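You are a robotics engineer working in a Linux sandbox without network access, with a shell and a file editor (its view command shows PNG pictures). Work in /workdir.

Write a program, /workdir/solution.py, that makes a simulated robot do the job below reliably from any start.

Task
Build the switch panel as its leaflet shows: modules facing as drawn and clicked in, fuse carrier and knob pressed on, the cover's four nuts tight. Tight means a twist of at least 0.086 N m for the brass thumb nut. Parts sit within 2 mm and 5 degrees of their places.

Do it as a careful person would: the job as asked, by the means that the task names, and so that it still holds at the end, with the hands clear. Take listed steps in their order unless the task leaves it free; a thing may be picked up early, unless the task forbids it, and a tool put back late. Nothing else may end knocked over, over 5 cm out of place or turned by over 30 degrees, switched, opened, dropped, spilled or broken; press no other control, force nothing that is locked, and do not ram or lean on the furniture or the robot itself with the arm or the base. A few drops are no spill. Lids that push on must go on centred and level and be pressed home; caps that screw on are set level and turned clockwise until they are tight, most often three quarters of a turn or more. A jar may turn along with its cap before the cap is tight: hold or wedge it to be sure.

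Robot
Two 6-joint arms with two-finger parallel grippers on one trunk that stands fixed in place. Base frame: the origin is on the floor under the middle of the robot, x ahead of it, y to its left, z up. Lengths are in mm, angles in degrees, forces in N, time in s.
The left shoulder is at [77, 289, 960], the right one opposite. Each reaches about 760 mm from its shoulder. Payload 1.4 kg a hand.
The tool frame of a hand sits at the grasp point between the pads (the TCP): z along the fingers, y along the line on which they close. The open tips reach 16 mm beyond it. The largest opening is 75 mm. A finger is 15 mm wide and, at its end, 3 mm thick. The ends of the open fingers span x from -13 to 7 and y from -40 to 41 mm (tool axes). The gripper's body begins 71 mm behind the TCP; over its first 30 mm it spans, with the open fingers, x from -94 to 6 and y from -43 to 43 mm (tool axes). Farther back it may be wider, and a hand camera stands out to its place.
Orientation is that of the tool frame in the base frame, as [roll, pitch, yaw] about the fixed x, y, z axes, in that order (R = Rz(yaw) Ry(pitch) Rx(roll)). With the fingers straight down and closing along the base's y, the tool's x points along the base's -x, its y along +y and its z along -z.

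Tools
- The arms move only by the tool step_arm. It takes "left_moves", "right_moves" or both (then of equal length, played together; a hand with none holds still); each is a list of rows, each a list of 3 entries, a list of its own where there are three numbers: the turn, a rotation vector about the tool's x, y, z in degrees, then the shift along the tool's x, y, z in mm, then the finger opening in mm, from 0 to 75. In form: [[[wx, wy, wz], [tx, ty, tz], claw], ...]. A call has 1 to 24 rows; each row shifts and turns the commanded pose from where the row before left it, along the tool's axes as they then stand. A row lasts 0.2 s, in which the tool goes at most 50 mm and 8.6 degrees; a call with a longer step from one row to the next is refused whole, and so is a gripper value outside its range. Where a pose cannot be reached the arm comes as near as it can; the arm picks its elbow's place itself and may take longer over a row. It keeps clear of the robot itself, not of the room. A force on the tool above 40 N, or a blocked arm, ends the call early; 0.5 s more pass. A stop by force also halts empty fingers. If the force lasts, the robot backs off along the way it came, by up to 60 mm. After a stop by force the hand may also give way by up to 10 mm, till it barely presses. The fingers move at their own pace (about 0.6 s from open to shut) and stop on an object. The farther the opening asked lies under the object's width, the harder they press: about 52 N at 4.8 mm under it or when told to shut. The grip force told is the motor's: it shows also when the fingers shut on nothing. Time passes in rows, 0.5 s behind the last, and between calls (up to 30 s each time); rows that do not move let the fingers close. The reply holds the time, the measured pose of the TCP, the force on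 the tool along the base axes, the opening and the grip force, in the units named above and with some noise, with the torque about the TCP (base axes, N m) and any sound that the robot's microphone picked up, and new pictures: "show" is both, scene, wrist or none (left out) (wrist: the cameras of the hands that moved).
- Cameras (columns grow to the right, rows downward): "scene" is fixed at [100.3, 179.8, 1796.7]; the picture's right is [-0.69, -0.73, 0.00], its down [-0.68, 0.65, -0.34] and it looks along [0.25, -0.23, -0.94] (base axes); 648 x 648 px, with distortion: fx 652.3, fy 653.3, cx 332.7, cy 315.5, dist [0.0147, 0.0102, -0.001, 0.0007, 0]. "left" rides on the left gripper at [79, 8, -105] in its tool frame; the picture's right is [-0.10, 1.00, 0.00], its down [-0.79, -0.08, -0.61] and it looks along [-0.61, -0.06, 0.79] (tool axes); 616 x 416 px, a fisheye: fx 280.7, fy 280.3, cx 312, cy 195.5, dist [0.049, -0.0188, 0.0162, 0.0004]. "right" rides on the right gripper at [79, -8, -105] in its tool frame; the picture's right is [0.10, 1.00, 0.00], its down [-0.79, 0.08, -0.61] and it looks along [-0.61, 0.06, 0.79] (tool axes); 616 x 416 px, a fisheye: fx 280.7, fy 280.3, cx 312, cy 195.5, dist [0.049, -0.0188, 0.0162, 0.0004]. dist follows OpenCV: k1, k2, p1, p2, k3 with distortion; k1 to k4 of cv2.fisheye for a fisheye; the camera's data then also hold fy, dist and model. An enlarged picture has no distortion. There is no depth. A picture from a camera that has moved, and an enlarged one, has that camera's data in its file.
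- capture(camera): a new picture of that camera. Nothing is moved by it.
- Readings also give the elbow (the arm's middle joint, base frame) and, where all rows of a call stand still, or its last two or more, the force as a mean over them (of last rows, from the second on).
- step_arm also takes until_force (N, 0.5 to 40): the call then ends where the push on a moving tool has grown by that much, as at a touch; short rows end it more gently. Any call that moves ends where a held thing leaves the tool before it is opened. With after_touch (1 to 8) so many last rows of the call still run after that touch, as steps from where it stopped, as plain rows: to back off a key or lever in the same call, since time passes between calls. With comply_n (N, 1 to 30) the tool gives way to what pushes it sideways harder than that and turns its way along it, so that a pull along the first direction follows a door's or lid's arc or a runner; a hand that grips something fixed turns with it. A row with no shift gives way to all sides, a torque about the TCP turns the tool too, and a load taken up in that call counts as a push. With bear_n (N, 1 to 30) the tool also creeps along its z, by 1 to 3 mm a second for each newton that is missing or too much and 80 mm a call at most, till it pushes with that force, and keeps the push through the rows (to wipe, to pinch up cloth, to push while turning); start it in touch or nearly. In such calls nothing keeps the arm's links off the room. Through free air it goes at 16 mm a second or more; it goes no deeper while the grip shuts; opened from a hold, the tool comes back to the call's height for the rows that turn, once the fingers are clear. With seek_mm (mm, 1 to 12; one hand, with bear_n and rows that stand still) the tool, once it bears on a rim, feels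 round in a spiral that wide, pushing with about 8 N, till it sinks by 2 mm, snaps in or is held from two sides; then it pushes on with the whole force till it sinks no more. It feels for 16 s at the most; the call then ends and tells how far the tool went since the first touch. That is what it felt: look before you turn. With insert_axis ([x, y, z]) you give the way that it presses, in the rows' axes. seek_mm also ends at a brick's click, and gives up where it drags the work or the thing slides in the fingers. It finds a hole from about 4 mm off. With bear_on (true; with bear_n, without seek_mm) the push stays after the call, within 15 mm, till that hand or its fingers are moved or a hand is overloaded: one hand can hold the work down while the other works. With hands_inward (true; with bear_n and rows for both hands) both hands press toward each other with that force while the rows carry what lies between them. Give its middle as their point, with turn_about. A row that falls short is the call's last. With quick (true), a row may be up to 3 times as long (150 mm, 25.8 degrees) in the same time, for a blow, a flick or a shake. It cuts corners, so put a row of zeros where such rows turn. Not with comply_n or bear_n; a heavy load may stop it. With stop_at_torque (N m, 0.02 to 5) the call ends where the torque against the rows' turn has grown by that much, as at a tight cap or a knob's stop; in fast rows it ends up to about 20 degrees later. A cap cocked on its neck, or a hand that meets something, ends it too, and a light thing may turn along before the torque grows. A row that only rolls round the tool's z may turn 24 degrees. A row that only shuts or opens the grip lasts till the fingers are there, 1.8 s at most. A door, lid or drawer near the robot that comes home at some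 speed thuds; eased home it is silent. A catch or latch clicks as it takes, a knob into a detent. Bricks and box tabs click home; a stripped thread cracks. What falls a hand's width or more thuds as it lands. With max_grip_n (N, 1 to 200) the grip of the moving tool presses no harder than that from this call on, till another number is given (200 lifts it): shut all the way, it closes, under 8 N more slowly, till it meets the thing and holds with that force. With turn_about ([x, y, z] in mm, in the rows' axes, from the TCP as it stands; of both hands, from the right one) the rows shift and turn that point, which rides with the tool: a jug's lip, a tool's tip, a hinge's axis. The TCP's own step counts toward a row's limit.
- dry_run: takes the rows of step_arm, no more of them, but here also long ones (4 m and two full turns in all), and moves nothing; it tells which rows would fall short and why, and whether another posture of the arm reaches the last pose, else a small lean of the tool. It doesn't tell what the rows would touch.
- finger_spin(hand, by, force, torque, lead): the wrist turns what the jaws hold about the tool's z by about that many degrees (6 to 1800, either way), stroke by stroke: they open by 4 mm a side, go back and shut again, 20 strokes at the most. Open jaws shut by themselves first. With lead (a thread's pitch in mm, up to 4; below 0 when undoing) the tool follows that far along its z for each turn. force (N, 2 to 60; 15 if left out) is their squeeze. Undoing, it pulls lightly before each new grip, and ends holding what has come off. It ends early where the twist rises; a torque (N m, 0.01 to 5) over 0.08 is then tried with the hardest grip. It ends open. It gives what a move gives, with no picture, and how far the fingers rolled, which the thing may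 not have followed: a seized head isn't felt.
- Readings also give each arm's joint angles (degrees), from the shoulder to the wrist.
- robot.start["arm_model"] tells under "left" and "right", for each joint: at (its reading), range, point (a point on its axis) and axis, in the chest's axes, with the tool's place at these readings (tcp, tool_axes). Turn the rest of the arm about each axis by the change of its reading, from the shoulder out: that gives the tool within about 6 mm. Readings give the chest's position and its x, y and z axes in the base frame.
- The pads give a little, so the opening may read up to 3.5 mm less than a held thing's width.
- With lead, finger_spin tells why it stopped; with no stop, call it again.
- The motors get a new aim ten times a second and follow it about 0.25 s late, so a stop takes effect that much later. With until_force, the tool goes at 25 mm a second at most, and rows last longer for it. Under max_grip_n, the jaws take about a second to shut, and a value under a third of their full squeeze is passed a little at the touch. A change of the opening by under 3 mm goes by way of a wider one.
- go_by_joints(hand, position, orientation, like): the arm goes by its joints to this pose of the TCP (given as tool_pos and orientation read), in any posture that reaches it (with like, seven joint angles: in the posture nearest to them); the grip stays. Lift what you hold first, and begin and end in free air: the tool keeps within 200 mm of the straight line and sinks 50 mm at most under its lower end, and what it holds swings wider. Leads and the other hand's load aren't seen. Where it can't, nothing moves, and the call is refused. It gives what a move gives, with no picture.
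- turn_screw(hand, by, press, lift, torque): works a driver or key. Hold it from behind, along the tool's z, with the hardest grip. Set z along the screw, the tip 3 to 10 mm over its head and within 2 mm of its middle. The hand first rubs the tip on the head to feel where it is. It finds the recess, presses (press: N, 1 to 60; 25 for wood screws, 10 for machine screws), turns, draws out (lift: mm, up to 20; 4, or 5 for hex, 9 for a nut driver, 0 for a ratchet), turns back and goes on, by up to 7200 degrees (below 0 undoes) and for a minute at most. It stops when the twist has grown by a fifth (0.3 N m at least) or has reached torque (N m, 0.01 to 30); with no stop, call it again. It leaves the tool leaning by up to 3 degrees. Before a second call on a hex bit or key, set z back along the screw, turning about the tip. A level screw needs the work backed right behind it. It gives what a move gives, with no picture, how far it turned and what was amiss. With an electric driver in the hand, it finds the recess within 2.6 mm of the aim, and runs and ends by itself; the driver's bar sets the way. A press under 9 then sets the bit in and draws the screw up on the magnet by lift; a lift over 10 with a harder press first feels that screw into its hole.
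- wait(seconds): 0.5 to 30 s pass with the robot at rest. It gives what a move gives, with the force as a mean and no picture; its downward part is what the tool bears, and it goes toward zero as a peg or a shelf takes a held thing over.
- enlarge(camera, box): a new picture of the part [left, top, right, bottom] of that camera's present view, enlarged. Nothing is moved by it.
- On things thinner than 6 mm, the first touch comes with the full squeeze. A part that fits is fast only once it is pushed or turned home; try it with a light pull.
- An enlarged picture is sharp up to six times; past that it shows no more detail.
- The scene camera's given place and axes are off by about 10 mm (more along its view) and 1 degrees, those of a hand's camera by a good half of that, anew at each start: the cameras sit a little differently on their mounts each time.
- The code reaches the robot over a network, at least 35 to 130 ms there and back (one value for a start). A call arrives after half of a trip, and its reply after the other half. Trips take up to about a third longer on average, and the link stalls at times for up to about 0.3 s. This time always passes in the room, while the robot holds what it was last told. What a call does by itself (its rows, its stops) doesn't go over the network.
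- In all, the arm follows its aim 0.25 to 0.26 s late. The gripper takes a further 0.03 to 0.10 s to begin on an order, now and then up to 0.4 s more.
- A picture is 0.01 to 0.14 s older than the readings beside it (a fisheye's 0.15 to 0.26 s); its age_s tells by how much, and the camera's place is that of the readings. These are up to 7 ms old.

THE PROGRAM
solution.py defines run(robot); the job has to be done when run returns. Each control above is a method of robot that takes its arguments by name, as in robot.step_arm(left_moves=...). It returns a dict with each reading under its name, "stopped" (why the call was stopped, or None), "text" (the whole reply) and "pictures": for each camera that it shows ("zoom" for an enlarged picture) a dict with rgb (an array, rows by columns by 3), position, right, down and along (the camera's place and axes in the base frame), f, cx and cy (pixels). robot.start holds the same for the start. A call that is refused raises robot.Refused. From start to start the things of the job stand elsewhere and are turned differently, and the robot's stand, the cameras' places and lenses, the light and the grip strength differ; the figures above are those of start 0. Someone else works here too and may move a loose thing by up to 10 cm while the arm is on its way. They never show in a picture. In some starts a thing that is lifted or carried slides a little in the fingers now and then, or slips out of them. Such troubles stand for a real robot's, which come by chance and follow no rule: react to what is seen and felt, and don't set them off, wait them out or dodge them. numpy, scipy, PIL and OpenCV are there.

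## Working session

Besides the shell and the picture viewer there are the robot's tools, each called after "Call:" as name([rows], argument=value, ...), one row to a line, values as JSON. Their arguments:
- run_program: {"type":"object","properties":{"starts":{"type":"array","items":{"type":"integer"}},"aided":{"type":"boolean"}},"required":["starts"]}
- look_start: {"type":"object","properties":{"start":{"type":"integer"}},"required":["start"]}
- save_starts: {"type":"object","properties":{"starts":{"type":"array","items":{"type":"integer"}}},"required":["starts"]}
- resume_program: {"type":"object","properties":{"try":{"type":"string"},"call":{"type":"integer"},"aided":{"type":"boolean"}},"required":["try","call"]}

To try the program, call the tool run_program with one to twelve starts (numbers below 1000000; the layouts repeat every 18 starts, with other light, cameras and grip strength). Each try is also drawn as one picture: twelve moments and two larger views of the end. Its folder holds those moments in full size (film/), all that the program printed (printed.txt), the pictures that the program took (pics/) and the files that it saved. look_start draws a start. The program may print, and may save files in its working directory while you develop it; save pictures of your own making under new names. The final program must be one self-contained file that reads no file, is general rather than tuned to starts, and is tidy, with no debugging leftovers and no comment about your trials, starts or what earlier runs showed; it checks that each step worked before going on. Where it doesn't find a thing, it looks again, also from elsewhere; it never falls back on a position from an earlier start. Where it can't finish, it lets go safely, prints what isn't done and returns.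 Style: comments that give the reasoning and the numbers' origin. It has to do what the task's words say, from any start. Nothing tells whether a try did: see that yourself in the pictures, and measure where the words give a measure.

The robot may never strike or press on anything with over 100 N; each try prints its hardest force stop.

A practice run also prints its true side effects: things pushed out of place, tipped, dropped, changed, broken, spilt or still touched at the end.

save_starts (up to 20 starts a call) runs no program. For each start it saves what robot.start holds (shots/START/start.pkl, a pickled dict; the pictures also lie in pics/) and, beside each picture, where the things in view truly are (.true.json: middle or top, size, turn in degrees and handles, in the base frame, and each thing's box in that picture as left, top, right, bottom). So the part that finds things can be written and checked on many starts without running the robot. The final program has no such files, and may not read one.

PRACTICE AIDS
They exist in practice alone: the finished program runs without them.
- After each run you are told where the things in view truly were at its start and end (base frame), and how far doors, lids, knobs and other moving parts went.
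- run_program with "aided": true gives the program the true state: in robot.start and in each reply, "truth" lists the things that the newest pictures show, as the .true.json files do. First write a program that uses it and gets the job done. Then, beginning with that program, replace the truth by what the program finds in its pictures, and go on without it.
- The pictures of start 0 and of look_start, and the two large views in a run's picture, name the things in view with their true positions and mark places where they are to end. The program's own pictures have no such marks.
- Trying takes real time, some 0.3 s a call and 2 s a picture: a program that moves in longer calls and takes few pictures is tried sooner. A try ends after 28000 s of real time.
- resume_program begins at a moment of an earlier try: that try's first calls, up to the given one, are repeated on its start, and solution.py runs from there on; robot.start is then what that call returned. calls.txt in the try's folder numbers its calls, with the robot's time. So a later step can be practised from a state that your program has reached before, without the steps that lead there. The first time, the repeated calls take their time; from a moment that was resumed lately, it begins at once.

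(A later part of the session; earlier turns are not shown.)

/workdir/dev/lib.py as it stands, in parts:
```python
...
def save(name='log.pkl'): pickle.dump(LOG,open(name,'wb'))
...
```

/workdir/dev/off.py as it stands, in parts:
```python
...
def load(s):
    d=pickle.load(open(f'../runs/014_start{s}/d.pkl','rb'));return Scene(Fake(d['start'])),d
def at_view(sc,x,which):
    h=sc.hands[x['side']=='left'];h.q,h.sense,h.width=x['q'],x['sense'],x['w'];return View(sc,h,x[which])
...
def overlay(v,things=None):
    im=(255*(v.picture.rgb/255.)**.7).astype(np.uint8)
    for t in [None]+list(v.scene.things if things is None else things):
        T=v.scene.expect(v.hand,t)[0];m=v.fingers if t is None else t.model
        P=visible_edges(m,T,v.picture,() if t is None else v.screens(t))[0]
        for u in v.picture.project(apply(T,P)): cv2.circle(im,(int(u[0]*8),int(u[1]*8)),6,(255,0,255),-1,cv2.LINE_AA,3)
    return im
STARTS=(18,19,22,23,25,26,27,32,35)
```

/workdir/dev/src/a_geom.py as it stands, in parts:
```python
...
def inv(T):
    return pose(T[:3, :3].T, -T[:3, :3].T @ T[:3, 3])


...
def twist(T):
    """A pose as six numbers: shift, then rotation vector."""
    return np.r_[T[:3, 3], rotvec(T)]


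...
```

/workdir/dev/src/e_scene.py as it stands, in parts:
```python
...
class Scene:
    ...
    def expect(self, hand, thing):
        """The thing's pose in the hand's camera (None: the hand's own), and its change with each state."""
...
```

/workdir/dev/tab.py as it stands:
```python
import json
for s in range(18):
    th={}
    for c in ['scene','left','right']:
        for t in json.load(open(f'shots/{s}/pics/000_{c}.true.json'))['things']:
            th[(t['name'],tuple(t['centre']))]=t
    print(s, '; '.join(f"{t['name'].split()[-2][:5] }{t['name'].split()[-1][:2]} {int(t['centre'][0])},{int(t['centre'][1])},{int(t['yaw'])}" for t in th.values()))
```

```bash
cd /workdir; cat dev/src/c_vision.py dev/src/d_models.py
```

```text
# ----------------------------------------------------------------------------------------------
# Pictures, and fitting a model's edges to them
# ----------------------------------------------------------------------------------------------

class Picture:
    """A picture with its lens. Points are given in the camera's axes (right, down, along)."""

    def __init__(self, data):
        self.rgb = np.asarray(data["rgb"])[..., :3]
        self.f = np.array([data["f"], data.get("fy", data["f"])], float)
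        self.c = np.array([data["cx"], data["cy"]], float)
        self.dist = data["dist"] if data.get("model") == "fisheye" else None
        self.told = pose(Rotation.from_matrix(np.array([data["right"], data["down"], data["along"]]).T).as_matrix(),
                         data["position"])
        self.smooth = cv2.GaussianBlur(self.rgb.astype(np.float32), (0, 0), 0.8)

    def project(self, X):
        X = np.asarray(X, float)
        if self.dist is None:
            return X[..., :2] / np.maximum(X[..., 2:], 1e-3) * self.f + self.c
        r = np.hypot(X[..., 0], X[..., 1])[..., None] + 1e-9
        a = np.arctan2(r, X[..., 2:])
        k, a2 = self.dist, a * a
        return X[..., :2] / r * a * (1 + a2 * (k[0] + a2 * (k[1] + a2 * (k[2] + a2 * k[3])))) * self.f + self.c

    def inside(self, uv, margin=3):
        h, w = self.rgb.shape[:2]
        ok = (uv[..., 0] > margin) & (uv[..., 0] < w - 1 - margin) & (uv[..., 1] > margin) & (uv[..., 1] < h - 1 - margin)
        if self.dist is not None:  # the fisheye's corners are black
            ok &= np.linalg.norm(uv - self.c, axis=-1) < 1.08 * self.f[0]
        return ok

    def sample(self, uv):
        """Colours at a 2-D array of pixel positions."""
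        uv = uv.astype(np.float32)
        return cv2.remap(self.smooth, uv[..., 0], uv[..., 1], cv2.INTER_LINEAR, borderMode=cv2.BORDER_REPLICATE)


def hidden(points, eye, planes, margin=0.0):
    """Which points lie behind a convex solid (rows n, d with n.x + d < 0 inside) seen from eye."""
    a = planes[:, :3] @ eye + planes[:, 3] - margin
    b = (points - eye) @ planes[:, :3].T
    t = -a / np.where(np.abs(b) < 1e-9, 1e-9, b)
    enter = np.where(b < 0, t, 0).max(axis=1)
    leave = np.where(b >= 0, t, 1).min(axis=1)
    return enter < np.minimum(leave, 1)


def moved_solid(T, planes, margin=0.0):
    """A convex solid put at pose T and grown by a margin."""
    n = planes[:, :3] @ T[:3, :3].T
    return np.c_[n, planes[:, 3] - n @ T[:3, 3] - margin]


def visible_edges(model, T, picture, screens=()):
    """The model's edge samples in view at pose T (in the camera's axes).

    Gives points, tangents and outward directions in the model's axes, and the colour step that is
    expected across each. Screens are solids in the camera's axes that may hide them.
    """
    e = model.edges
    eye = inv(T)[:3, 3]
    view = unit(eye - e["point"])
    a, b = (e["n1"] * view).sum(1), (e["n2"] * view).sum(1)
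    rim = (np.maximum(a, b) > 0.05) & (np.minimum(a, b) <= 0.0)
    crease = (np.minimum(a, b) > 0.12) & e["crease"]
    out = unit(np.cross(e["tangent"], view))
    out *= np.sign((out * e["out"]).sum(1))[:, None]
    # A rounded edge shows its outline one radius off the axis of the rounding.
    point = e["point"] + out * e["radius"][:, None]
    keep = np.flatnonzero(rim | crease)
    X = apply(T, point[keep])
    keep = keep[(X[:, 2] > 20) & picture.inside(picture.project(X))]
    for k, planes in enumerate(model.solids):
        keep = keep[(e["solid"][keep] == k) | ~hidden(point[keep], eye, planes, -0.2)]
    for planes in screens:
        keep = keep[~hidden(apply(T, point[keep]), np.zeros(3), planes)]
    keep = keep[np.linspace(0, len(keep) - 1, min(len(keep), 450)).astype(int)]
    step = np.where(rim[:, None], e["rim_step"], e["crease_step"])
    return point[keep], e["tangent"][keep], out[keep], step[keep]


def edge_normals(picture, T, point, tangent, out):
    """Pixel positions, outward unit normals in the picture, and pixels per mm."""
    X = apply(T, point)
    uv = picture.project(X)
    along = unit(picture.project(X + 0.1 * tangent @ T[:3, :3].T) - uv)
    normal = np.c_[-along[:, 1], along[:, 0]]
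    across = ((picture.project(X + 0.1 * out @ T[:3, :3].T) - uv) * normal).sum(1) / 0.1
    return uv, normal * np.sign(across)[:, None], np.abs(across)


def edge_responses(picture, uv, normal, step, span):
    """How much the picture looks like the expected edge at each pixel offset along the normal."""
    offsets = np.arange(-span - 1, span + 2)
    along = np.c_[normal[:, 1], -normal[:, 0]]
    line = uv[:, None] + offsets[None, :, None] * normal[:, None]
    profile = sum(picture.sample(line + k * along[:, None]) for k in (-1.5, 0, 1.5)) / 3
    # Relative to the local brightness, so that light and shade count alike.
    slope = (profile[:, :-2] - profile[:, 2:]) / (profile[:, 1:-1].mean(2, keepdims=True) + 25)
    signed = (slope * step[:, None]).sum(2)
    return np.where(step.any(1)[:, None], np.maximum(signed, 0), np.linalg.norm(slope, axis=2))


def edge_peaks(response, count=3, least=0.045):
    """Sub-pixel offsets and strengths of each row's strongest peaks."""
    a, b, c = response[:, :-2], response[:, 1:-1], response[:, 2:]
    height = np.where((b >= a) & (b > c) & (b > least), b, 0)
    best = np.argsort(-height, axis=1)[:, :count]
    a, b, c, height = (np.take_along_axis(m, best, 1) for m in (a, b, c, height))
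    offset = best + 1 - response.shape[1] // 2 + np.clip(0.5 * (a - c) / np.minimum(a - 2 * b + c, -1e-6), -0.5, 0.5)
    return offset, np.where(height > 0.3 * height[:, :1], height, 0)


def pixel_jacobian(picture, T, point, normal):
    """Change of each point's offset along its normal with a twist of the model about its origin."""
    X = apply(T, point)
    uv = picture.project(X)
    g = np.stack([((picture.project(X + 0.05 * T[:3, k]) - uv) * normal).sum(1) / 0.05 for k in range(3)], 1)
    return np.c_[g, np.radians(np.cross(point, g))]


class Fit:
    """A model's pose T in the camera's axes, with the share and number of edge samples found.

    info and gradient are the normal equations that the picture alone gives at T.
    """

    def __init__(self, T, share=0.0, count=0, info=None, gradient=None):
        self.T, self.share, self.count, self.info, self.gradient = T, share, count, info, gradient


def fit_edges(model, T, picture, spread, screens=(), spans=(4.0, 2.0, 1.0, 0.6), prior=None):
    """Refine the pose T of a model by pulling its edges onto the picture's.

    spread: how far (6 numbers or a covariance, in the model's axes) it may lie from the prior pose.
    spans: how far (mm) to either side the edges are sought in each round.
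    """
    spread = np.asarray(spread, float)
    pull = np.linalg.inv(spread) if spread.ndim == 2 else np.diag(spread ** -2.0)
    prior = T if prior is None else prior
    for span_mm in spans:
        point, tangent, out, step = visible_edges(model, T, picture, screens)
        if len(point) < 12:
            return Fit(T)
        uv, normal, scale = edge_normals(picture, T, point, tangent, out)
        span = int(max(3, span_mm * np.median(scale)))
        offset, strength = edge_peaks(edge_responses(picture, uv, normal, step, span + 1))
        J = pixel_jacobian(picture, T, point, normal)
        # Neighbouring samples share their errors, so the picture counts as 40 samples at the most.
        worth = min(1.0, 40.0 / len(point))
        for width in np.geomspace(max(span / 2, 1.0), max(span / 6, 0.6), 4):
            miss = offset - ((picture.project(apply(T, point)) - uv) * normal).sum(1)[:, None]
            liking = np.sqrt(np.minimum(strength, 0.5) / 0.5) / (1 + (miss / width) ** 2) ** 2
            pick = liking.argmax(1)[:, None]
            miss, weight = np.take_along_axis(miss, pick, 1)[:, 0], np.take_along_axis(liking, pick, 1)[:, 0]
            w = weight * worth / max(0.5, width / 2) ** 2
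            info, gradient = J.T @ (J * w[:, None]), J.T @ (w * miss)
            change = np.linalg.solve(info + pull, gradient + pull @ twist(inv(T) @ prior))
            T = T @ untwist(change)
    found = (weight > 0) & (np.abs(miss) < np.maximum(1.3, 0.3 * scale))
    return Fit(T, found.mean(), found.sum(), info, gradient - info @ change)
# ----------------------------------------------------------------------------------------------
# Shapes of the things (measured in enlarged pictures). A thing's origin is the middle of its
# underside; x runs to the right and y upward in the leaflet's drawing.
# ----------------------------------------------------------------------------------------------

# How the colour (red, green, blue) inside an edge differs from that outside.
BRIGHT, ANY = unit(np.ones(3)), np.zeros(3)
DARK, RED, WARM, BLUER = -BRIGHT, unit(np.array([0.0, -1, -1])), unit(np.array([1.0, 0, -1])), np.array([0.0, 0, 1])
UP = np.array([0.0, 0, 1])


def rectangle(width, length, x=0.0, y=0.0):
    return np.array([[-width, -length], [width, -length], [width, length], [-width, length]]) / 2 + [x, y]


def circle(diameter, x=0.0, y=0.0, corners=24):
    a = np.arange(corners) * 2 * np.pi / corners
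    return np.c_[np.cos(a), np.sin(a)] * diameter / 2 + [x, y]


def at(outline, z):
    return np.c_[outline, np.zeros(len(outline)) + z]


def hull(points):
    return np.unique(ConvexHull(points).equations.round(6), axis=0)


class Model:
    """Edge samples for fitting, and the convex solids that hide what lies behind them."""

    VECTORS = ("tangent", "n1", "n2", "out")

    def __init__(self, spacing=1.5):
        self.spacing, self.edges, self.solids, self.corners = spacing, {}, [], []

    @property
    def radius(self):
        return np.linalg.norm(self.edges["point"], axis=1).max()

    def extend(self, edges):
        self.edges = {name: np.concatenate([self.edges[name], column]) if self.edges else column
                      for name, column in edges.items()}

    def line(self, a, b, n1, n2, out, rim_step, crease_step=None, radius=0.0, solid=-1):
        """An edge between faces with the normals n1 and n2. It shows as a rim where only one of
        them is in view, and (given a crease_step) as a crease where both are."""
        count = max(1, round(np.linalg.norm(b - a) / self.spacing))
        edge = dict(tangent=unit(b - a), n1=n1, n2=n2, out=out, rim_step=rim_step, crease=crease_step is not None,
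                    crease_step=ANY if crease_step is None else crease_step, radius=radius, solid=solid)
        self.extend({"point": a + np.outer((np.arange(count) + 0.5) / count, b - a),
                     **{name: np.array([value] * count) for name, value in edge.items()}})

    def mark(self, ring, step):
        """A patch of another colour on a face."""
        n = unit(np.cross(ring[1] - ring[0], ring[2] - ring[1]))
        for a, b in zip(ring, np.roll(ring, -1, 0)):
            self.line(a, b, n, n, np.cross(b - a, n), step, step)

    def solid(self, corners):
        self.solids.append(hull(corners))
        self.corners.append(corners)
        return len(self.solids) - 1

    def block(self, outline, low, high, step, radius=0.0, bottom=True, sides=True):
        """An upright prism whose edges are rounded by radius."""
        lo, hi = at(outline, low), at(outline, high)
        solid = self.solid(np.r_[lo, hi])
        up = unit(np.cross(hi[1] - hi[0], hi[2] - hi[1]))
        side = unit(np.cross(np.roll(lo, -1, 0) - lo, UP))
        before = np.roll(side, 1, 0)
        inward = -(side + before) / (1 + (side * before).sum(1))[:, None] * radius
        lo, hi = lo + inward + UP * radius, hi + inward - UP * radius
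        for i, j in zip(range(len(lo)), np.roll(range(len(lo)), -1)):
            self.line(hi[i], hi[j], up, side[i], up + side[i], step, None, radius, solid)
            if bottom:
                self.line(lo[i], lo[j], -UP, side[i], side[i] - UP, step, None, radius, solid)
            if sides:
                self.line(lo[i], hi[i], side[i], before[i], side[i] + before[i], step, None, radius, solid)

    def hole(self, outline, low, high, step, crease_step=None, solid=0):
        """An opening through a solid; without low only its upper rim counts."""
        hi = at(outline, high)
        for a, b in zip(hi, np.roll(hi, -1, 0)):
            wall = unit(np.cross(UP, b - a))
            self.line(a, b, UP, wall, UP + wall, step, crease_step, solid=solid)
            if low is not None:
                drop = UP * (high - low)
                self.line(a - drop, b - drop, -UP, wall, wall - UP, step, solid=solid)

    def add(self, other, T):
        """Make another model, put at pose T, a part of this one."""
        edges = {name: column @ T[:3, :3].T if name in self.VECTORS else column for name, column in other.edges.items()}
        edges["point"] = apply(T, edges["point"])
        edges["solid"] = np.where(edges["solid"] < 0, -1, edges["solid"] + len(self.solids))
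        self.extend(edges)
        self.solids += [moved_solid(T, planes) for planes in other.solids]
        self.corners += [apply(T, corners) for corners in other.corners]


TABLE = 740.0  # height of the table's top
DECK = 49.0  # height of the base's deck
ROW, PITCH = 37.0, 22.5  # the two rows of slots lie this far off the middle; width of one place
STUDS = [(119.0 * a, 66.0 * b) for a, b in ((-1, -1), (1, 1), (1, -1), (-1, 1))]  # crosswise
STUD_HEIGHT, COVER_THICKNESS, COVER_REST, COVER_BAR = 12.0, 4.0, 12.0, 26.8
BODY, FLANGE = 20.0, 30.0  # a module's body ends, and its flange on top of it, at these heights
NARROW, WIDE, LENGTH = 21.7, 44.2, 45.0  # a flange's size

# The leaflet's steps 2 to 6: which module goes where on the deck.
LEAFLET = ([(kind, (place - 3.5) * PITCH, ROW) for place, kind in enumerate(["fuse base", "lamp"] + ["rocker"] * 4)]
           + [("dimmer", 3 * PITCH, ROW)]
           + [(kind, (2 * place - 3) * PITCH, -ROW) for place, kind in enumerate(["usb"] + ["socket"] * 3)])
WIDTH = {"fuse base": NARROW, "lamp": NARROW, "rocker": NARROW, "dimmer": WIDE, "usb": WIDE, "socket": WIDE}


def base_model():
    model = Model(4.0)
    model.block(rectangle(270, 165), DECK - 4, DECK, ANY, bottom=False, sides=False)
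    for kind, x, y in LEAFLET:
        model.hole(rectangle(WIDTH[kind] - 2.4, 38.8, x, y), DECK - 4, DECK, BLUER)
    model.solid(np.r_[at(rectangle(268, 163), 0), at(rectangle(268, 163), DECK - 4.5)])
    model.spacing = 1.5
    for x, y in STUDS:
        model.block(circle(5, x, y, 12), DECK, DECK + STUD_HEIGHT, BRIGHT, bottom=False)
    return model


def cover_model():
    model = Model(4.0)
    model.block(rectangle(277.5, 173), 0, COVER_THICKNESS, WARM, sides=False)
    for y in (-ROW, ROW):
        model.hole(rectangle(181.5, 2 * ROW - COVER_BAR, 0, y), 0, COVER_THICKNESS, WARM)
    # The windows leave five bars to hide things; the plate as a whole does not.
    model.solids, model.corners = [], []
    model.edges["solid"][:] = -1
    for bar in [rectangle(48, 173, x, 0) for x in (-114.7, 114.7)] + [rectangle(182, 25.8, 0, y) for y in (-73.6, 0, 73.6)]:
        model.solid(np.r_[at(bar, 0.5), at(bar, COVER_THICKNESS - 0.5)])
    return model


def part_model(kind):
    model = Model()
    if kind == "carrier":
        model.block(rectangle(16, 32), 9, 22, -WARM, 1.5)
        model.block(rectangle(10, 22.4), 0, 9, ANY, bottom=False)
    elif kind == "knob":
        model.block(circle(24), 0, 15, DARK, 1.5)
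        model.mark(at(circle(15.5), 15), BRIGHT)
    elif kind == "nut":
        model.block(circle(19), 4, 14, WARM, 0.5)
        model.block(circle(12), 0, 4, WARM)
        model.hole(circle(6, corners=12), None, 14, ANY)
    else:
        plain = kind in ("usb", "fuse base")  # dark and mid grey; the other flanges are white
        model.block(rectangle(WIDTH[kind], LENGTH), BODY, FLANGE, ANY if plain else BRIGHT, 0.4 if kind == "fuse base" else 1.1)
        model.block(rectangle(WIDTH[kind] - 3.2, 38), 1.5, BODY, DARK, bottom=False)
    if kind == "fuse base":
        model.hole(rectangle(10.5, 23.2), None, FLANGE, BRIGHT)
    elif kind == "lamp":
        model.block(rectangle(14, 26), FLANGE - 2, FLANGE + 3, RED, 1.0, bottom=False, sides=False)
    elif kind == "rocker":
        key, mark = rectangle(17, 36), rectangle(12, 5, 0, -13)
        model.solid(np.r_[at(key, FLANGE), at(key, 33.2 - key[:, 1] / 9.5)])
        model.mark(at(mark, 33.5 - mark[:, 1] / 9.5), RED)
    elif kind == "dimmer":
        model.solid(np.r_[at(circle(6, corners=8), FLANGE), at(circle(6, corners=8), FLANGE + 10)])
        for angle in np.radians([-120, -72, -24, 24, 72, 120]):
            model.mark(at(circle(2.1, 17.5 * np.sin(angle), 17.5 * np.cos(angle), 8), FLANGE), DARK)
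    elif kind == "usb":
        model.mark(at(circle(3.4, 15.2, 15.7, 12), FLANGE), BRIGHT)
        for y in (4, -10):
            model.mark(at(rectangle(15, 7, 0, y), FLANGE), BRIGHT)
    elif kind == "socket":
        for diameter, x, y in ((8.2, 0, 10.5), (6, -9.5, -9.5), (6, 9.5, -9.5)):
            model.mark(at(circle(diameter, x, y, 14), FLANGE), DARK)
    return model


# The outline of one finger as its camera sees it (tool axes; y from the pad outward): up the
# slanting back edge, round the tip, and down the outside of the straight front.
FINGER_OUTLINE = np.array([[-43.3, 1.55, -26.8], [-8.1, -0.3, 13.85], [3.9, 0.15, 17.0], [5.45, 2.0, 16.2],
                           [5.15, 3.1, 15.0], [5.4, 7.6, -11.1], [5.7, 17.15, -34.6]])
# A finger's body in slices along the tool's z: (z, x of its back edge, thickness).
FINGER_SLICES = ((16.3, -5.0, 3.0), (-11.0, -33.0, 7.7), (-35.0, -58.0, 17.3), (-58.0, -75.0, 25.0))
FINGER_FRONT, FINGER_TIP = 5.7, 16.3


def hand_model(opening):
    model = Model()
    front = np.array([1.0, 0, 0])
    for side in (-1, 1):
        mirror, apart = np.array([1, side, 1]), np.array([0, opening / 2, 0])
        outline = (FINGER_OUTLINE + apart) * mirror
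        for a, b in zip(outline, outline[1:]):
            model.line(a, b, front, front, np.cross(b - a, [0.6, 0, -0.8]), ANY, ANY, solid=-2)
        slices = [(np.array([[x, y, z] for x in (back, FINGER_FRONT) for y in (-0.3, thickness)]) + apart) * mirror
                  for z, back, thickness in FINGER_SLICES]
        for a, b in zip(slices, slices[1:]):
            model.solid(np.r_[a, b])
    model.solid(np.r_[at(rectangle(108, 170, -42), -101), at(rectangle(108, 170, -42), -55)])
    return model
```

```bash
cd /workdir; cat dev/src/e_scene.py dev/src/f_find.py; cat dev/off.py dev/core.py dev/hooks.py dev/build.py dev/t.py
```

```text
# ----------------------------------------------------------------------------------------------
# What is where: one Kalman filter for the arms' reading errors and the poses of all things
# ----------------------------------------------------------------------------------------------

def carry(T):
    """Turns a small twist in some axes into the same motion in the axes that lie at T in them."""
    R, (x, y, z) = T[:3, :3].T, np.radians(T[:3, 3])
    return np.block([[R, R @ [[0, z, -y], [-z, 0, x], [y, -x, 0]]], [np.zeros((3, 3)), R]])


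class Hand(Arm):
    """An arm with a model of how its true pose differs from its readings."""

    # For each joint: a fixed offset, a part that changes with the posture, the play, and the sag
    # under the hand's weight. Then the shoulder's place and the camera's seat on the hand.
    OFFSET, WANDER, SLACK, SAG, STAND, SEAT = (slice(a, b) for a, b in itertools.pairwise((0, 6, 12, 18, 24, 27, 33)))
    SPREAD = np.r_[1.5, 1.5, 1.5, 3.5, 2.5, 2.5, 0.2, 0.2, 0.2, 0.45, 0.35, 0.4, 0.4 * PLAY, 0, 0.7, 0.7, 1.5, 1.5, 0,
                   10, 10, 8, 3, 3, 4, 0.5, 0.5, 0.5]

    def __init__(self, robot, side, first):
        super().__init__(robot, side)
        self.states = np.arange(first, first + len(self.SPREAD))
        self.errors = np.zeros(len(self.SPREAD))
        self.errors[self.SLACK] = PLAY
        self.lens = Picture(robot.start["pictures"][side])
        self.mount = inv(forward(self.sign, self.q)) @ self.lens.told
        self.seen_at = self.q.copy()
        # The gripper's body, which fills this patch of every picture, is a neutral grey.
        self.grey = np.median(self.lens.rgb[330:400, 230:400].reshape(-1, 3), axis=0) + 4.0

    def bump(self, change):
        self.errors = self.errors + change

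    def factors(self, q, sense):
        """What the four kinds of joint error are multiplied by at these readings."""
        weight = forward(self.sign, q + np.r_[np.zeros((1, 6)), 0.01 * np.eye(6)])[:, 2] @ [-44, 0, -120, 1]
        lever = (weight[0] - weight[1:]) / np.radians(0.01) / 300
        # The hand's weight takes up the play of a joint that it turns; else the link trails the motor.
        return np.array([np.ones(6), np.full(6, self.nearness(q)), np.clip(lever / 0.04 - sense, -1, 1), lever])

    def nearness(self, q):
        return np.exp(-np.linalg.norm(q - self.seen_at) / 40)

    def joint_error(self, q, sense):
        return (self.factors(q, sense) * self.errors[:24].reshape(4, 6)).sum(0)

    @property
    def T(self):
        """The tool's true pose."""
        return shift(*self.errors[self.STAND]) @ forward(self.sign, self.q + self.joint_error(self.q, self.sense))

    @property
    def eye(self):
        """The camera's true pose in the tool's axes."""
        return self.mount @ untwist(self.errors[self.SEAT])

    def rough_reading(self, T):
        """The joint readings for true tool poses (any array of them), to within a degree."""
        return backward(self.sign, shift(*-self.errors[self.STAND]) @ T) - self.errors[self.OFFSET]

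    def rough_links(self, q):
        return [shift(*self.errors[self.STAND]) @ T for T in links(self.sign, q + self.errors[self.OFFSET])]

    def reading(self, T, sense=0):
        q = self.rough_reading(T)
        if spare(q) < -1:
            raise Trouble(f"a pose is out of the {self.side} arm's reach")
        return q + self.errors[self.OFFSET] - self.joint_error(q, sense)


class Thing:
    """Something with a pose T on its parent: a hand, another thing, or (None) the room."""

    def __init__(self, kind, model, states):
        self.kind, self.model, self.states = kind, model, states
        self.local, self.parent = np.eye(4), None

    def bump(self, change):
        self.local = self.local @ untwist(change)

    @property
    def T(self):
        return self.local if self.parent is None else self.parent.T @ self.local


class Scene:
    # What a picture cannot tell however sharp it is: the models are only so exact.
    FLOOR = np.diag([0.1, 0.1, 0.25, 0.25, 0.25, 0.1]) ** 2

    def __init__(self, robot):
        size = len(Hand.SPREAD)
        self.hands = [Hand(robot, "right", 0), Hand(robot, "left", size)]
        self.P = np.diag(np.tile(Hand.SPREAD, 2) ** 2)
        self.things, self.owners = [], list(self.hands)

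    def add(self, kind, model, T, spread):
        thing = Thing(kind, model, len(self.P) + np.arange(6))
        self.P = np.pad(self.P, (0, 6))
        self.things.append(thing)
        self.owners.append(thing)
        self.put(thing, T, None, spread)
        return thing

    def put(self, thing, T, parent, spread):
        """Start afresh with a thing at pose T in the room."""
        thing.parent, thing.local = parent, T if parent is None else inv(parent.T) @ T
        self.P[thing.states], self.P[:, thing.states] = 0, 0
        self.loosen(thing, spread)

    def loosen(self, thing, spread):
        """The thing may have moved by this much (sideways, up, tilt, turn)."""
        R = np.kron(np.eye(2), thing.T[:3, :3])
        self.P[np.ix_(thing.states, thing.states)] += R.T @ np.diag(np.array(spread)[[0, 0, 1, 2, 2, 3]] ** 2.0) @ R

    def arrive(self, hand):
        """Before a picture: the part of the error that changes with the posture is partly forgotten."""
        moved = np.abs(hand.q - hand.seen_at).max() > 0.15
        kept, states = hand.nearness(hand.q) * (0.9 if moved else 0.99), hand.states[Hand.WANDER]
        hand.errors[Hand.WANDER] *= kept
        self.P[states] *= kept
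        self.P[:, states] *= kept
        self.P[states, states] += (1 - kept ** 2) * Hand.SPREAD[Hand.WANDER] ** 2
        hand.seen_at = hand.q.copy()

    def expect(self, hand, thing):
        """The thing's pose in the hand's camera (None: the hand's own), and its change with each state."""
        H, local = np.zeros((6, len(self.P))), np.eye(4)
        while isinstance(thing, Thing):
            H[:, thing.states] = carry(local)
            local, thing = thing.local @ local, thing.parent or "room"
        if thing == "room":
            tool, factors = hand.T, hand.factors(hand.q, hand.sense)
            J = np.kron(np.eye(2), tool[:3, :3].T) @ jacobian(hand.sign, hand.q + hand.joint_error(hand.q, hand.sense))
            H[:, hand.states[Hand.STAND]] = -carry(local)[:, :3]
            local = inv(tool) @ local
            H[:, hand.states[:24]] = -np.tile(carry(local) @ J, 4) * factors.ravel()
        T = inv(hand.eye) @ local
        H[:, hand.states[Hand.SEAT]] = -carry(T)
        return T, H

    def doubt(self, H):
        return H @ self.P @ H.T + self.FLOOR

    def absorb(self, hand, thing, fit, limit=30.0):
        """Take in a fit, unless it is too far (chi squared over limit) from what was expected."""
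        total = np.zeros(len(self.P))
        for round_ in range(3):
            T, H = self.expect(hand, thing)
            S = self.doubt(H)
            gain = np.linalg.inv(fit.info @ S + np.eye(6))
            pull = gain @ (fit.info @ (twist(inv(T) @ fit.T) + H @ total) + fit.gradient)
            if round_ == 0 and pull @ S @ pull > limit:
                return False
            change = self.P @ H.T @ pull - total
            total += change
            for owner in self.owners:
                owner.bump(change[owner.states])
        PH = self.P @ H.T
        self.P = self.P - PH @ gain @ fit.info @ PH.T
        self.P = (self.P + self.P.T) / 2
        return True


class View:
    """A picture from a hand's camera, with what is known of the scene."""

    def __init__(self, scene, hand, data):
        self.scene, self.hand, self.picture = scene, hand, Picture(data)
        self.fingers = hand_model(hand.width)
        scene.arrive(hand)

    @property
    def camera(self):
        return self.hand.T @ self.hand.eye

    def screens(self, but=None):
        """The solids that may hide a thing, in the camera's axes, a little larger than life."""
        solids = [moved_solid(inv(self.hand.eye), planes, 1.2) for planes in self.fingers.solids]
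        seen_from = inv(self.camera)
        for thing in self.scene.things:
            if thing is not but and (but is None or np.linalg.norm((thing.T - but.T)[:3, 3]) < thing.model.radius + but.model.radius + 80):
                # What a thing rests on, or what rests on it, hides it only with its true size.
                margin = -0.5 if but is not None and (but.parent is thing or thing.parent is but) else 0.8
                solids += [moved_solid(seen_from @ thing.T, planes, margin) for planes in thing.model.solids]
        return solids

    def fit(self, thing):
        """Fit a thing (None: the fingers), searching as far as its place is in doubt."""
        model, screens = (self.fingers, ()) if thing is None else (thing.model, self.screens(thing))
        T, H = self.scene.expect(self.hand, thing)
        S = self.scene.doubt(H)
        spread = np.sqrt(np.diag(S))
        far = np.clip(2 * (spread[:3].max() + np.radians(spread[3:].max()) * min(model.radius, 60)), 2, 10)
        return fit_edges(model, T, self.picture, 4 * S, screens, np.geomspace(far, 0.6, 3 + int(far / 3)))

    def track(self, thing, least=0.55):
        """Refine a thing's pose, and with it the arm's; tells whether it was found."""
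        fit = self.fit(thing)
        return fit.share > least and fit.count >= 20 and self.scene.absorb(self.hand, thing, fit)
# ----------------------------------------------------------------------------------------------
# Finding things whose place is not known
# ----------------------------------------------------------------------------------------------

def ramp(value, low, high):
    return np.clip((value - low) / (high - low), 0, 1)


def colours(rgb, grey):
    """How much each pixel looks like each kind of surface (0 to 1).

    Against the gripper's grey, log(red / blue) is about -0.37 on the table, under -0.9 on the fuse
    carrier, 0 on white, grey and black, and over 0.5 on brown, red, yellow and brass.
    """
    red, green, blue = np.moveaxis(np.log((rgb + 4.0) / grey), -1, 0)
    warm, reddish = red - blue, red - green
    table = ramp(warm, -0.12, -0.24) * ramp(warm, -0.85, -0.65) * ramp(blue - green, 0.0, 0.06)
    yellow = ramp(green - blue, 0.2, 0.4) * ramp(reddish - 0.6 * warm, 0.0, -0.1) * ramp(warm, 0.2, 0.4)
    return {"table": table, "solid": 1 - table, "neutral": ramp(np.abs(warm), 0.25, 0.13), "blue": ramp(warm, -0.65, -0.85),
            "yellow": yellow, "brown": ramp(reddish, 0.12, 0.25) * (1 - yellow), "warm": ramp(warm, 0.2, 0.4)}


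class Plan:
    """A view redrawn as from straight above, true for things at height z."""

    LOW, HIGH = np.array([130.0, -650]), np.array([870.0, 650])  # all that the arms can reach

    def __init__(self, view, z, step):
        self.step = step
        x, y = np.meshgrid(*(np.arange(a, b, step) for a, b in zip(self.LOW, self.HIGH)), indexing="ij")
        X = apply(inv(view.camera), np.stack([x, y, np.full_like(x, z)], -1))
        uv = view.picture.project(X)
        own = np.zeros(view.picture.rgb.shape[:2], np.float32)
        for corners in view.fingers.corners:
            paint(own, view.picture, apply(inv(view.hand.eye), corners))
        own = cv2.dilate(own, np.ones((7, 7)))
        self.known = ((X[..., 2] > 50) & view.picture.inside(uv)
                      & (cv2.remap(own, *np.moveaxis(uv.astype(np.float32), -1, 0), cv2.INTER_NEAREST) == 0)).astype(np.float32)
        self.maps = {name: (value * self.known).astype(np.float32)
                     for name, value in colours(view.picture.sample(uv), view.hand.grey).items()}

    def place(self, index):
        return self.LOW + self.step * np.asarray(index)

    def mean(self, name, kernel, doubt=0.15):
        """A map's mean under a kernel, over the pixels in view; a share doubt counts as unlike."""
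        kernel = kernel / kernel.sum()
        seen, total = (cv2.filter2D(m, -1, kernel, borderType=cv2.BORDER_CONSTANT) for m in (self.known, self.maps[name]))
        return np.maximum(total, 0) / (doubt + (1 - doubt) * np.maximum(seen, 0))


def paint(canvas, picture, corners):
    """Fill the outline of a convex solid whose corners are given in the camera's axes."""
    between = (corners[:, None, None] + np.linspace(0, 0.5, 4)[:, None] * (corners - corners[:, None])[:, :, None]).reshape(-1, 3)
    uv = picture.project(between[between[:, 2] > 5])
    if len(uv) > 2:
        cv2.fillConvexPoly(canvas, cv2.convexHull(np.clip(uv, -4000, 4000).astype(np.int32)), 1)


# The two large things as seen from above: the height of their top and its colours, outermost first.
DRAWINGS = {
    "base": (DECK, [("neutral", rectangle(270, 165))] + [("warm", rectangle(178, 38, 0, y)) for y in (-ROW, ROW)]),
    "cover": (COVER_REST + COVER_THICKNESS, [("solid", rectangle(277, 173)), ("brown", rectangle(277, 173))]
              + [("table", rectangle(181, 47, 0, y)) for y in (-ROW, ROW)]),
}


def locate_large(view, kind):
    """The likeliest pose of the base or the cover by its colours (to half a turn), and its score."""
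    height, drawing = DRAWINGS[kind]
    plan, best = Plan(view, TABLE + height, 5.0), (0.0, None)
    names = list(dict.fromkeys(name for name, _ in drawing))
    for yaw in range(0, 180, 4):
        canvas = np.zeros((71, 71), np.uint8)
        for name, outline in drawing:
            corners = (outline @ turn("z", yaw)[:2, :2].T / plan.step + 35)[:, ::-1]
            cv2.fillConvexPoly(canvas, np.round(corners * 16).astype(np.int32), names.index(name) + 1, shift=4)
        score = np.prod([plan.mean(name, (canvas == k + 1).astype(np.float32), 0.3)
                         for k, name in enumerate(names) if (canvas == k + 1).any()], axis=0)
        if score.max() > best[0]:
            index = np.unravel_index(score.argmax(), score.shape)
            best = score.max(), flat(*plan.place(index), TABLE + (COVER_REST if kind == "cover" else 0), yaw)
    return best


def acquire_large(view, thing):
    """Fit the base or the cover from a rough pose. The slots repeat, so several starts are tried."""
    scene, rough, fits = view.scene, thing.T, []
    screens = view.screens(thing)
    for flip in (0, 180) if thing.kind == "base" else (0,):
        thing.local = rough @ flat(0, 0, 0, flip)
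        T, H = scene.expect(view.hand, thing)
        for along in (0, -12, 12):
            fit = fit_edges(thing.model, T @ shift(along), view.picture, 2 * scene.doubt(H), screens, (12, 8, 5, 3, 2, 1, 0.6), T)
            fits.append((fit.share, flip, fit))
    share, flip, fit = max(fits, key=lambda entry: entry[0])
    thing.local = rough @ flat(0, 0, 0, flip)
    rival = max([other for other, way, _ in fits if way != flip], default=0)
    print(thing.kind, np.array([f[0] for f in fits]))
    return share > max(0.55, rival + 0.04) and scene.absorb(view.hand, thing, fit)
from core import *
class Fake:
    def __init__(s,start): s.start=start
def load(s):
    d=pickle.load(open(f'../runs/014_start{s}/d.pkl','rb'));return Scene(Fake(d['start'])),d
def at_view(sc,x,which):
    h=sc.hands[x['side']=='left'];h.q,h.sense,h.width=x['q'],x['sense'],x['w'];return View(sc,h,x[which])
def truth(d):
    out={}
    for l in [d['start']['truth']]+[x['truth'] or [] for x in d['D']]:
        for t in l: out[(t['name'],tuple(t['centre']))]=t
    return list(out.values())
def overlay(v,things=None):
    im=(255*(v.picture.rgb/255.)**.7).astype(np.uint8)
    for t in [None]+list(v.scene.things if things is None else things):
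        T=v.scene.expect(v.hand,t)[0];m=v.fingers if t is None else t.model
        P=visible_edges(m,T,v.picture,() if t is None else v.screens(t))[0]
        for u in v.picture.project(apply(T,P)): cv2.circle(im,(int(u[0]*8),int(u[1]*8)),6,(255,0,255),-1,cv2.LINE_AA,3)
    return im
STARTS=(18,19,22,23,25,26,27,32,35)
import glob,pickle,sys,time,json
from PIL import Image
for _f in sorted(glob.glob('/workdir/dev/src/*.py')): exec(compile(open(_f).read(),_f,'exec'))
np.set_printoptions(precision=2,suppress=True,linewidth=170)
import pickle
np.set_printoptions(precision=2,suppress=True,linewidth=170)
import glob,sys,os
# python3 build.py [test-name] : concatenates src/*.py (+ dev hooks and a test's run) into solution.py ; "final" = no hooks
parts=[open(f).read() for f in sorted(glob.glob('/workdir/dev/src/*.py'))]
src='\n\n'.join(p.rstrip('\n')+'\n' for p in parts)
name=sys.argv[1] if len(sys.argv)>1 else 'final'
if name!='final':
    src+='\n\n'+open('/workdir/dev/hooks.py').read()
    if name!='dev': src+='\n\n'+open(f'/workdir/dev/tests/{name}.py').read()
compile(src,'solution.py','exec')
open('/workdir/solution.py','w').write(src);print(name,len(src.split('\n')),'lines')
from off import *
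for s in STARTS:
    sc,d=load(s);D=d['D'];t0=time.time();tb=[t for t in truth(d) if 'panel' in t['name']][0];tc=[t for t in truth(d) if 'cover' in t['name']][0]
    v=at_view(sc,D[0],'wide');f=v.fit(None);print(s,'fingers',round(f.share,2),v.track(None),end=' ')
    score,T=locate_large(v,'base');print(round(float(score),2),T[:2,3]-tb['centre'][:2],wrap(yaw_of(T)-tb['yaw'],180),end=' ')
    b=sc.add('base',base_model(),T,(20,.1,.05,5));ok=acquire_large(v,b)
    print('   ',ok,(b.T@shift(-7))[:2,3]-tb['centre'][:2],round(wrap(yaw_of(b.T)-tb['yaw']),1),end=' ')
    for i,w in((1,'wide'),(1,'zoom'),(7,'wide'),(7,'zoom'),(8,'wide'),(8,'zoom')):
        v=at_view(sc,D[i],w);v.track(None);f=v.fit(b);print(round(f.share,2),int(v.track(b)),end=', ')
    v=at_view(sc,D[9],'wide');score,T=locate_large(v,'cover');print(round(float(score),2),T[:2,3]-tc['centre'][:2],round(time.time()-t0,1))
```

```bash
cd /workdir; python3 dev/tab.py | head -80; cat dev/tests/survey.py; ls runs; ls runs/014_start18
```

```text
0 panelba 477,38,89; coverpl 479,373,0; fuseba 690,-334,104; lampmo 471,-365,126; rockesw 544,-285,-129; rockesw 555,-346,-73; rockesw 327,-401,132; rockesw 542,-425,5; dimmemo 385,-161,-120; usbmo 440,-268,-83; sockemo 391,-337,-3; sockemo 455,-157,-85; sockemo 552,-196,133; fuseca 672,-219,-129; dimmekn 651,-399,45; thumbnu 359,255,-101
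1 panelba 431,89,-91; coverpl 434,424,1; fuseba 582,-168,-105; lampmo 306,-23,155; rockesw 475,-343,-60; rockesw 426,-146,64; rockesw 638,-177,-180; rockesw 608,-234,-82; dimmemo 336,-155,82; usbmo 371,-337,-72; sockemo 312,-252,72; sockemo 409,-215,-52; sockemo 515,-212,-87; fuseca 587,-277,-109; dimmekn 443,-279,177; thumbnu 275,40,-34
2 panelba 370,56,-88; coverpl 481,348,3; fuseba 599,-365,44; lampmo 442,-312,75; rockesw 372,-252,-85; rockesw 311,-391,-7; rockesw 595,-310,-89; rockesw 426,-385,96; dimmemo 370,-327,-18; usbmo 525,-298,-134; sockemo 290,-215,-95; sockemo 291,-321,-120; sockemo 401,-190,-60; fuseca 574,-220,-35; dimmekn 369,-424,85; thumbnu 246,-36,-44
3 panelba 504,4,-85; coverpl 545,320,0; fuseba 517,-285,-54; lampmo 405,-389,49; rockesw 486,-451,142; rockesw 657,-259,-85; rockesw 579,-436,-97; rockesw 620,-320,69; dimmemo 653,-403,-96; usbmo 478,-370,-176; sockemo 405,-239,-3; sockemo 554,-350,-173; sockemo 538,-211,-75; fuseca 728,-386,74; dimmekn 603,-484,171; thumbnu 382,35,80
4 panelba 529,35,-92; coverpl 582,362,2; fuseba 761,-255,-64; lampmo 533,-167,169; rockesw 498,-436,-86; rockesw 743,-438,-50; rockesw 419,-274,-95; rockesw 628,-363,68; dimmemo 496,-272,44; usbmo 668,-233,72; sockemo 406,-208,-2; sockemo 386,-404,81; sockemo 744,-332,-102; fuseca 553,-376,-36; dimmekn 604,-186,-137; thumbnu 487,230,160
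5 panelba 401,-19,109; coverpl 476,309,-1; fuseba 508,-430,-20; lampmo 324,-460,49; rockesw 371,-371,153; rockesw 443,-424,5; rockesw 568,-273,-15; rockesw 519,-324,167; dimmemo 387,-289,44; usbmo 304,-315,7; sockemo 296,-240,-143; sockemo 302,-392,-69; sockemo 638,-276,102; fuseca 637,-391,-10; dimmekn 447,-253,0; thumbnu 343,174,-47
6 panelba 474,-18,-90; coverpl 495,320,0; fuseba 406,-378,22; lampmo 350,-380,143; rockesw 647,-271,139; rockesw 542,-467,141; rockesw 687,-371,44; rockesw 588,-386,-98; dimmemo 341,-16,-60; usbmo 493,-302,-173; sockemo 344,-158,2; sockemo 351,-312,-86; sockemo 463,-208,80; fuseca 374,-235,157; dimmekn 335,-483,-176; thumbnu 342,-99,-163
7 panelba 530,24,-91; coverpl 621,373,-1; fuseba 633,-330,177; lampmo 392,-192,-89; rockesw 492,-348,-179; rockesw 698,-231,-30; rockesw 576,-218,163; rockesw 582,-404,180; dimmemo 493,-167,90; usbmo 390,-55,177; sockemo 426,-413,55; sockemo 510,-268,-139; sockemo 701,-392,99; fuseca 691,-296,-97; dimmekn 419,-328,58; thumbnu 383,48,48
8 panelba 532,40,-92; coverpl 558,365,1; fuseba 640,-210,88; lampmo 407,-419,-82; rockesw 458,-162,-153; rockesw 595,-390,140; rockesw 554,-320,-81; rockesw 575,-263,15; dimmemo 398,-109,-96; usbmo 391,-278,-155; sockemo 400,-39,178; sockemo 476,-369,153; sockemo 485,-257,-3; fuseca 748,-369,64; dimmekn 741,-268,-108; thumbnu 510,217,140
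9 panelba 383,-6,-87; coverpl 403,315,-5; fuseba 548,-478,-81; lampmo 364,-196,-82; rockesw 367,-284,95; rockesw 457,-347,101; rockesw 568,-387,120; rockesw 442,-200,-68; dimmemo 490,-413,-43; usbmo 277,-293,-107; sockemo 441,-286,-59; sockemo 348,-406,-122; sockemo 553,-289,10; fuseca 243,-171,144; dimmekn 287,-446,-9; thumbnu 259,76,-16
10 panelba 488,42,-90; coverpl 522,356,-2; fuseba 431,-430,-62; lampmo 438,-314,-81; rockesw 516,-266,120; rockesw 501,-332,-148; rockesw 607,-329,156; rockesw 700,-339,117; dimmemo 464,-175,-58; usbmo 361,-286,-52; sockemo 369,-177,100; sockemo 338,-416,52; sockemo 543,-150,91; fuseca 428,-374,128; dimmekn 705,-219,-145; thumbnu 328,49,145
11 panelba 427,40,-86; coverpl 462,369,-4; fuseba 476,-229,-105; lampmo 299,-389,-22; rockesw 295,-288,-35; rockesw 628,-259,-176; rockesw 403,-425,-105; rockesw 637,-360,-81; dimmemo 283,-12,-98; usbmo 369,-349,-11; sockemo 330,-197,-163; sockemo 447,-169,93; sockemo 558,-267,173; fuseca 591,-411,-33; dimmekn 522,-340,72; thumbnu 385,244,-173
12 panelba 470,37,-90; coverpl 524,373,-4; fuseba 381,-432,83; lampmo 422,-140,73; rockesw 628,-359,-73; rockesw 670,-214,71; rockesw 538,-209,83; rockesw 556,-411,-90; dimmemo 332,-92,-12; usbmo 361,-360,29; sockemo 398,-216,66; sockemo 334,-9,40; sockemo 509,-334,-20; fuseca 468,-191,-14; dimmekn 548,-139,-42; thumbnu 360,188,119
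13 panelba 379,17,-89; coverpl 432,364,-2; fuseba 603,-264,-173; lampmo 339,-420,-118; rockesw 570,-394,-83; rockesw 500,-324,-86; rockesw 485,-234,-157; rockesw 458,-367,-101; dimmemo 333,-181,-100; usbmo 275,-282,-87; sockemo 251,-210,-3; sockemo 295,-347,-10; sockemo 249,-122,-85; fuseca 396,-181,-121; dimmekn 340,-253,-159; thumbnu 247,39,-12
14 panelba 446,143,-74; coverpl 560,463,1; fuseba 538,-211,94; lampmo 623,-242,100; rockesw 365,-289,-118; rockesw 617,-325,99; rockesw 621,-149,100; rockesw 459,-164,154; dimmemo 537,-318,-96; usbmo 381,-168,-93; sockemo 453,-95,-1; sockemo 437,-250,-170; sockemo 534,-126,-102; fuseca 688,-287,96; dimmekn 424,-334,38; thumbnu 318,386,-53
15 panelba 520,37,-90; coverpl 536,369,-1; fuseba 540,-187,62; lampmo 649,-360,-173; rockesw 744,-335,-23; rockesw 642,-264,63; rockesw 407,-344,-106; rockesw 575,-415,108; dimmemo 386,6,163; usbmo 474,-187,-83; sockemo 433,-276,-16; sockemo 457,-405,175; sockemo 393,-109,178; fuseca 551,-254,82; dimmekn 619,-158,94; thumbnu 434,242,6
16 panelba 433,7,-92; coverpl 480,323,0; fuseba 313,-422,-74; lampmo 307,-347,-62; rockesw 481,-358,179; rockesw 382,-294,102; rockesw 464,-426,73; rockesw 537,-295,121; dimmemo 402,-188,-107; usbmo 303,-140,175; sockemo 330,-229,11; sockemo 543,-412,4; sockemo 450,-290,-97; fuseca 594,-333,-104; dimmekn 524,-213,-59; thumbnu 296,-72,121
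17 panelba 370,87,-90; coverpl 393,407,1; fuseba 424,-208,-10; lampmo 244,-24,127; rockesw 603,-348,106; rockesw 428,-363,64; rockesw 442,-103,46; rockesw 565,-166,-76; dimmemo 365,-217,-84; usbmo 251,-264,49; sockemo 227,66,-7; sockemo 323,-134,29; sockemo 487,-275,31; fuseca 553,-295,147; dimmekn 615,-237,-2; thumbnu 259,216,5
def dn(p,yaw=0,lean=0): return pose(turn('z',yaw)@turn('y',-lean)@DOWN,p)
POSES={'right':[dn([300,-30,960],0,5),dn([330,-90,930],90,-5),dn([300,-200,940]),dn([300,-390,940]),dn([430,-400,940],0,5),dn([430,-270,940],0,5),dn([430,-140,940],0,5),dn([280,-300,960])],
 'left':[dn([300,80,960],0,5),dn([330,170,930],-90,-5),dn([300,280,940]),dn([420,280,940],0,5)]}
def run(robot):
    R=Arm(robot,'right');L=Arm(robot,'left');D=[]
    for a in(L,R):
        a.fall_in_step();a.follow([backward(a.sign,dn([280,-300*a.sign,960]))]);a.set_claw(75)
    for a in(R,L):
        for i,G in enumerate(POSES[a.side]):
            q=backward(a.sign,G)
            if i==7: a.follow([q]);continue
            a.follow([q,q],show='wrist')
            z=robot.enlarge(camera=a.side,box=[158,0,466,308])
            D.append(dict(side=a.side,q=a.q,sense=a.sense,w=a.width,wide=a.reply['pictures'][a.side],zoom=z['pictures']['zoom'],truth=a.reply.get('truth')))
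    pickle.dump(dict(start=robot.start,D=D),open('d.pkl','wb'))
002_start1
003_start15
004_start13
005_start16
006_start16
007_start16
008_start13
009_start13
010_start3
011_start3
012_start3
013_start3
014_start18
014_start19
014_start22
014_start23
014_start25
014_start26
014_start27
014_start32
014_start35
calls.txt
d.pkl
film
film.png
pics
printed.txt
solution.py
```

View /workdir/start0/pics/000_scene.png

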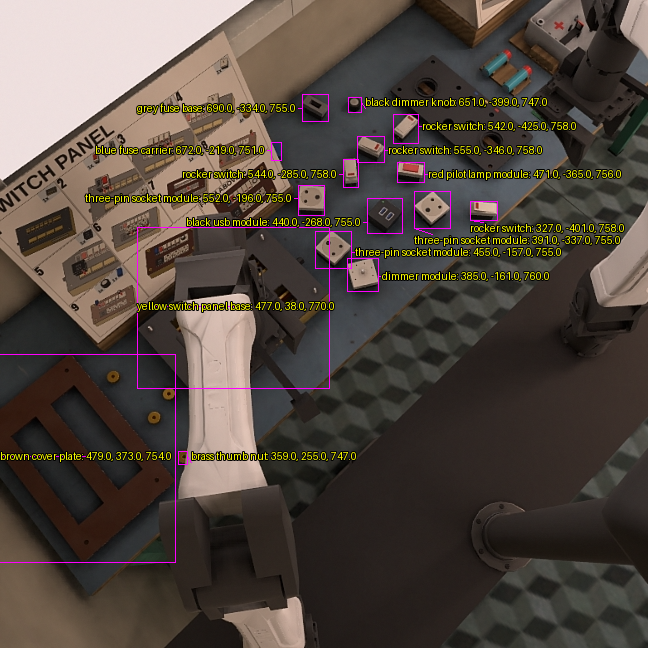

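```bash
cd /workdir/dev; cat > t.py <<'E'
from off import *
ims=[]
for s in STARTS[:6]:
    sc,d=load(s);D=d['D']
    v=at_view(sc,D[2],'wide');f=v.fit(None);print(s,round(f.share,2),twist(inv(sc.expect(v.hand,None)[0])@f.T))
    ims.append(overlay(v))
Image.fromarray(np.vstack([np.hstack(ims[:3]),np.hstack(ims[3:])])).save('v/a.png')
E
python3 t.py
```

```text
18 0.92 [ 0.73  4.3   6.19  0.57  0.74 -0.67]
19 0.96 [ 0.96 -4.92  4.21  0.4  -0.03  0.05]
22 0.7 [-4.95  2.9  13.84 -0.47  1.01  0.19]
23 0.49 [ 2.62 -0.23 -6.31  0.81 -0.31 -0.66]
25 1.0 [ 3.41  2.27 -4.34  0.19  0.23 -0.18]
26 0.98 [ 2.78  0.85 -0.96  0.96  0.13 -0.31]
```

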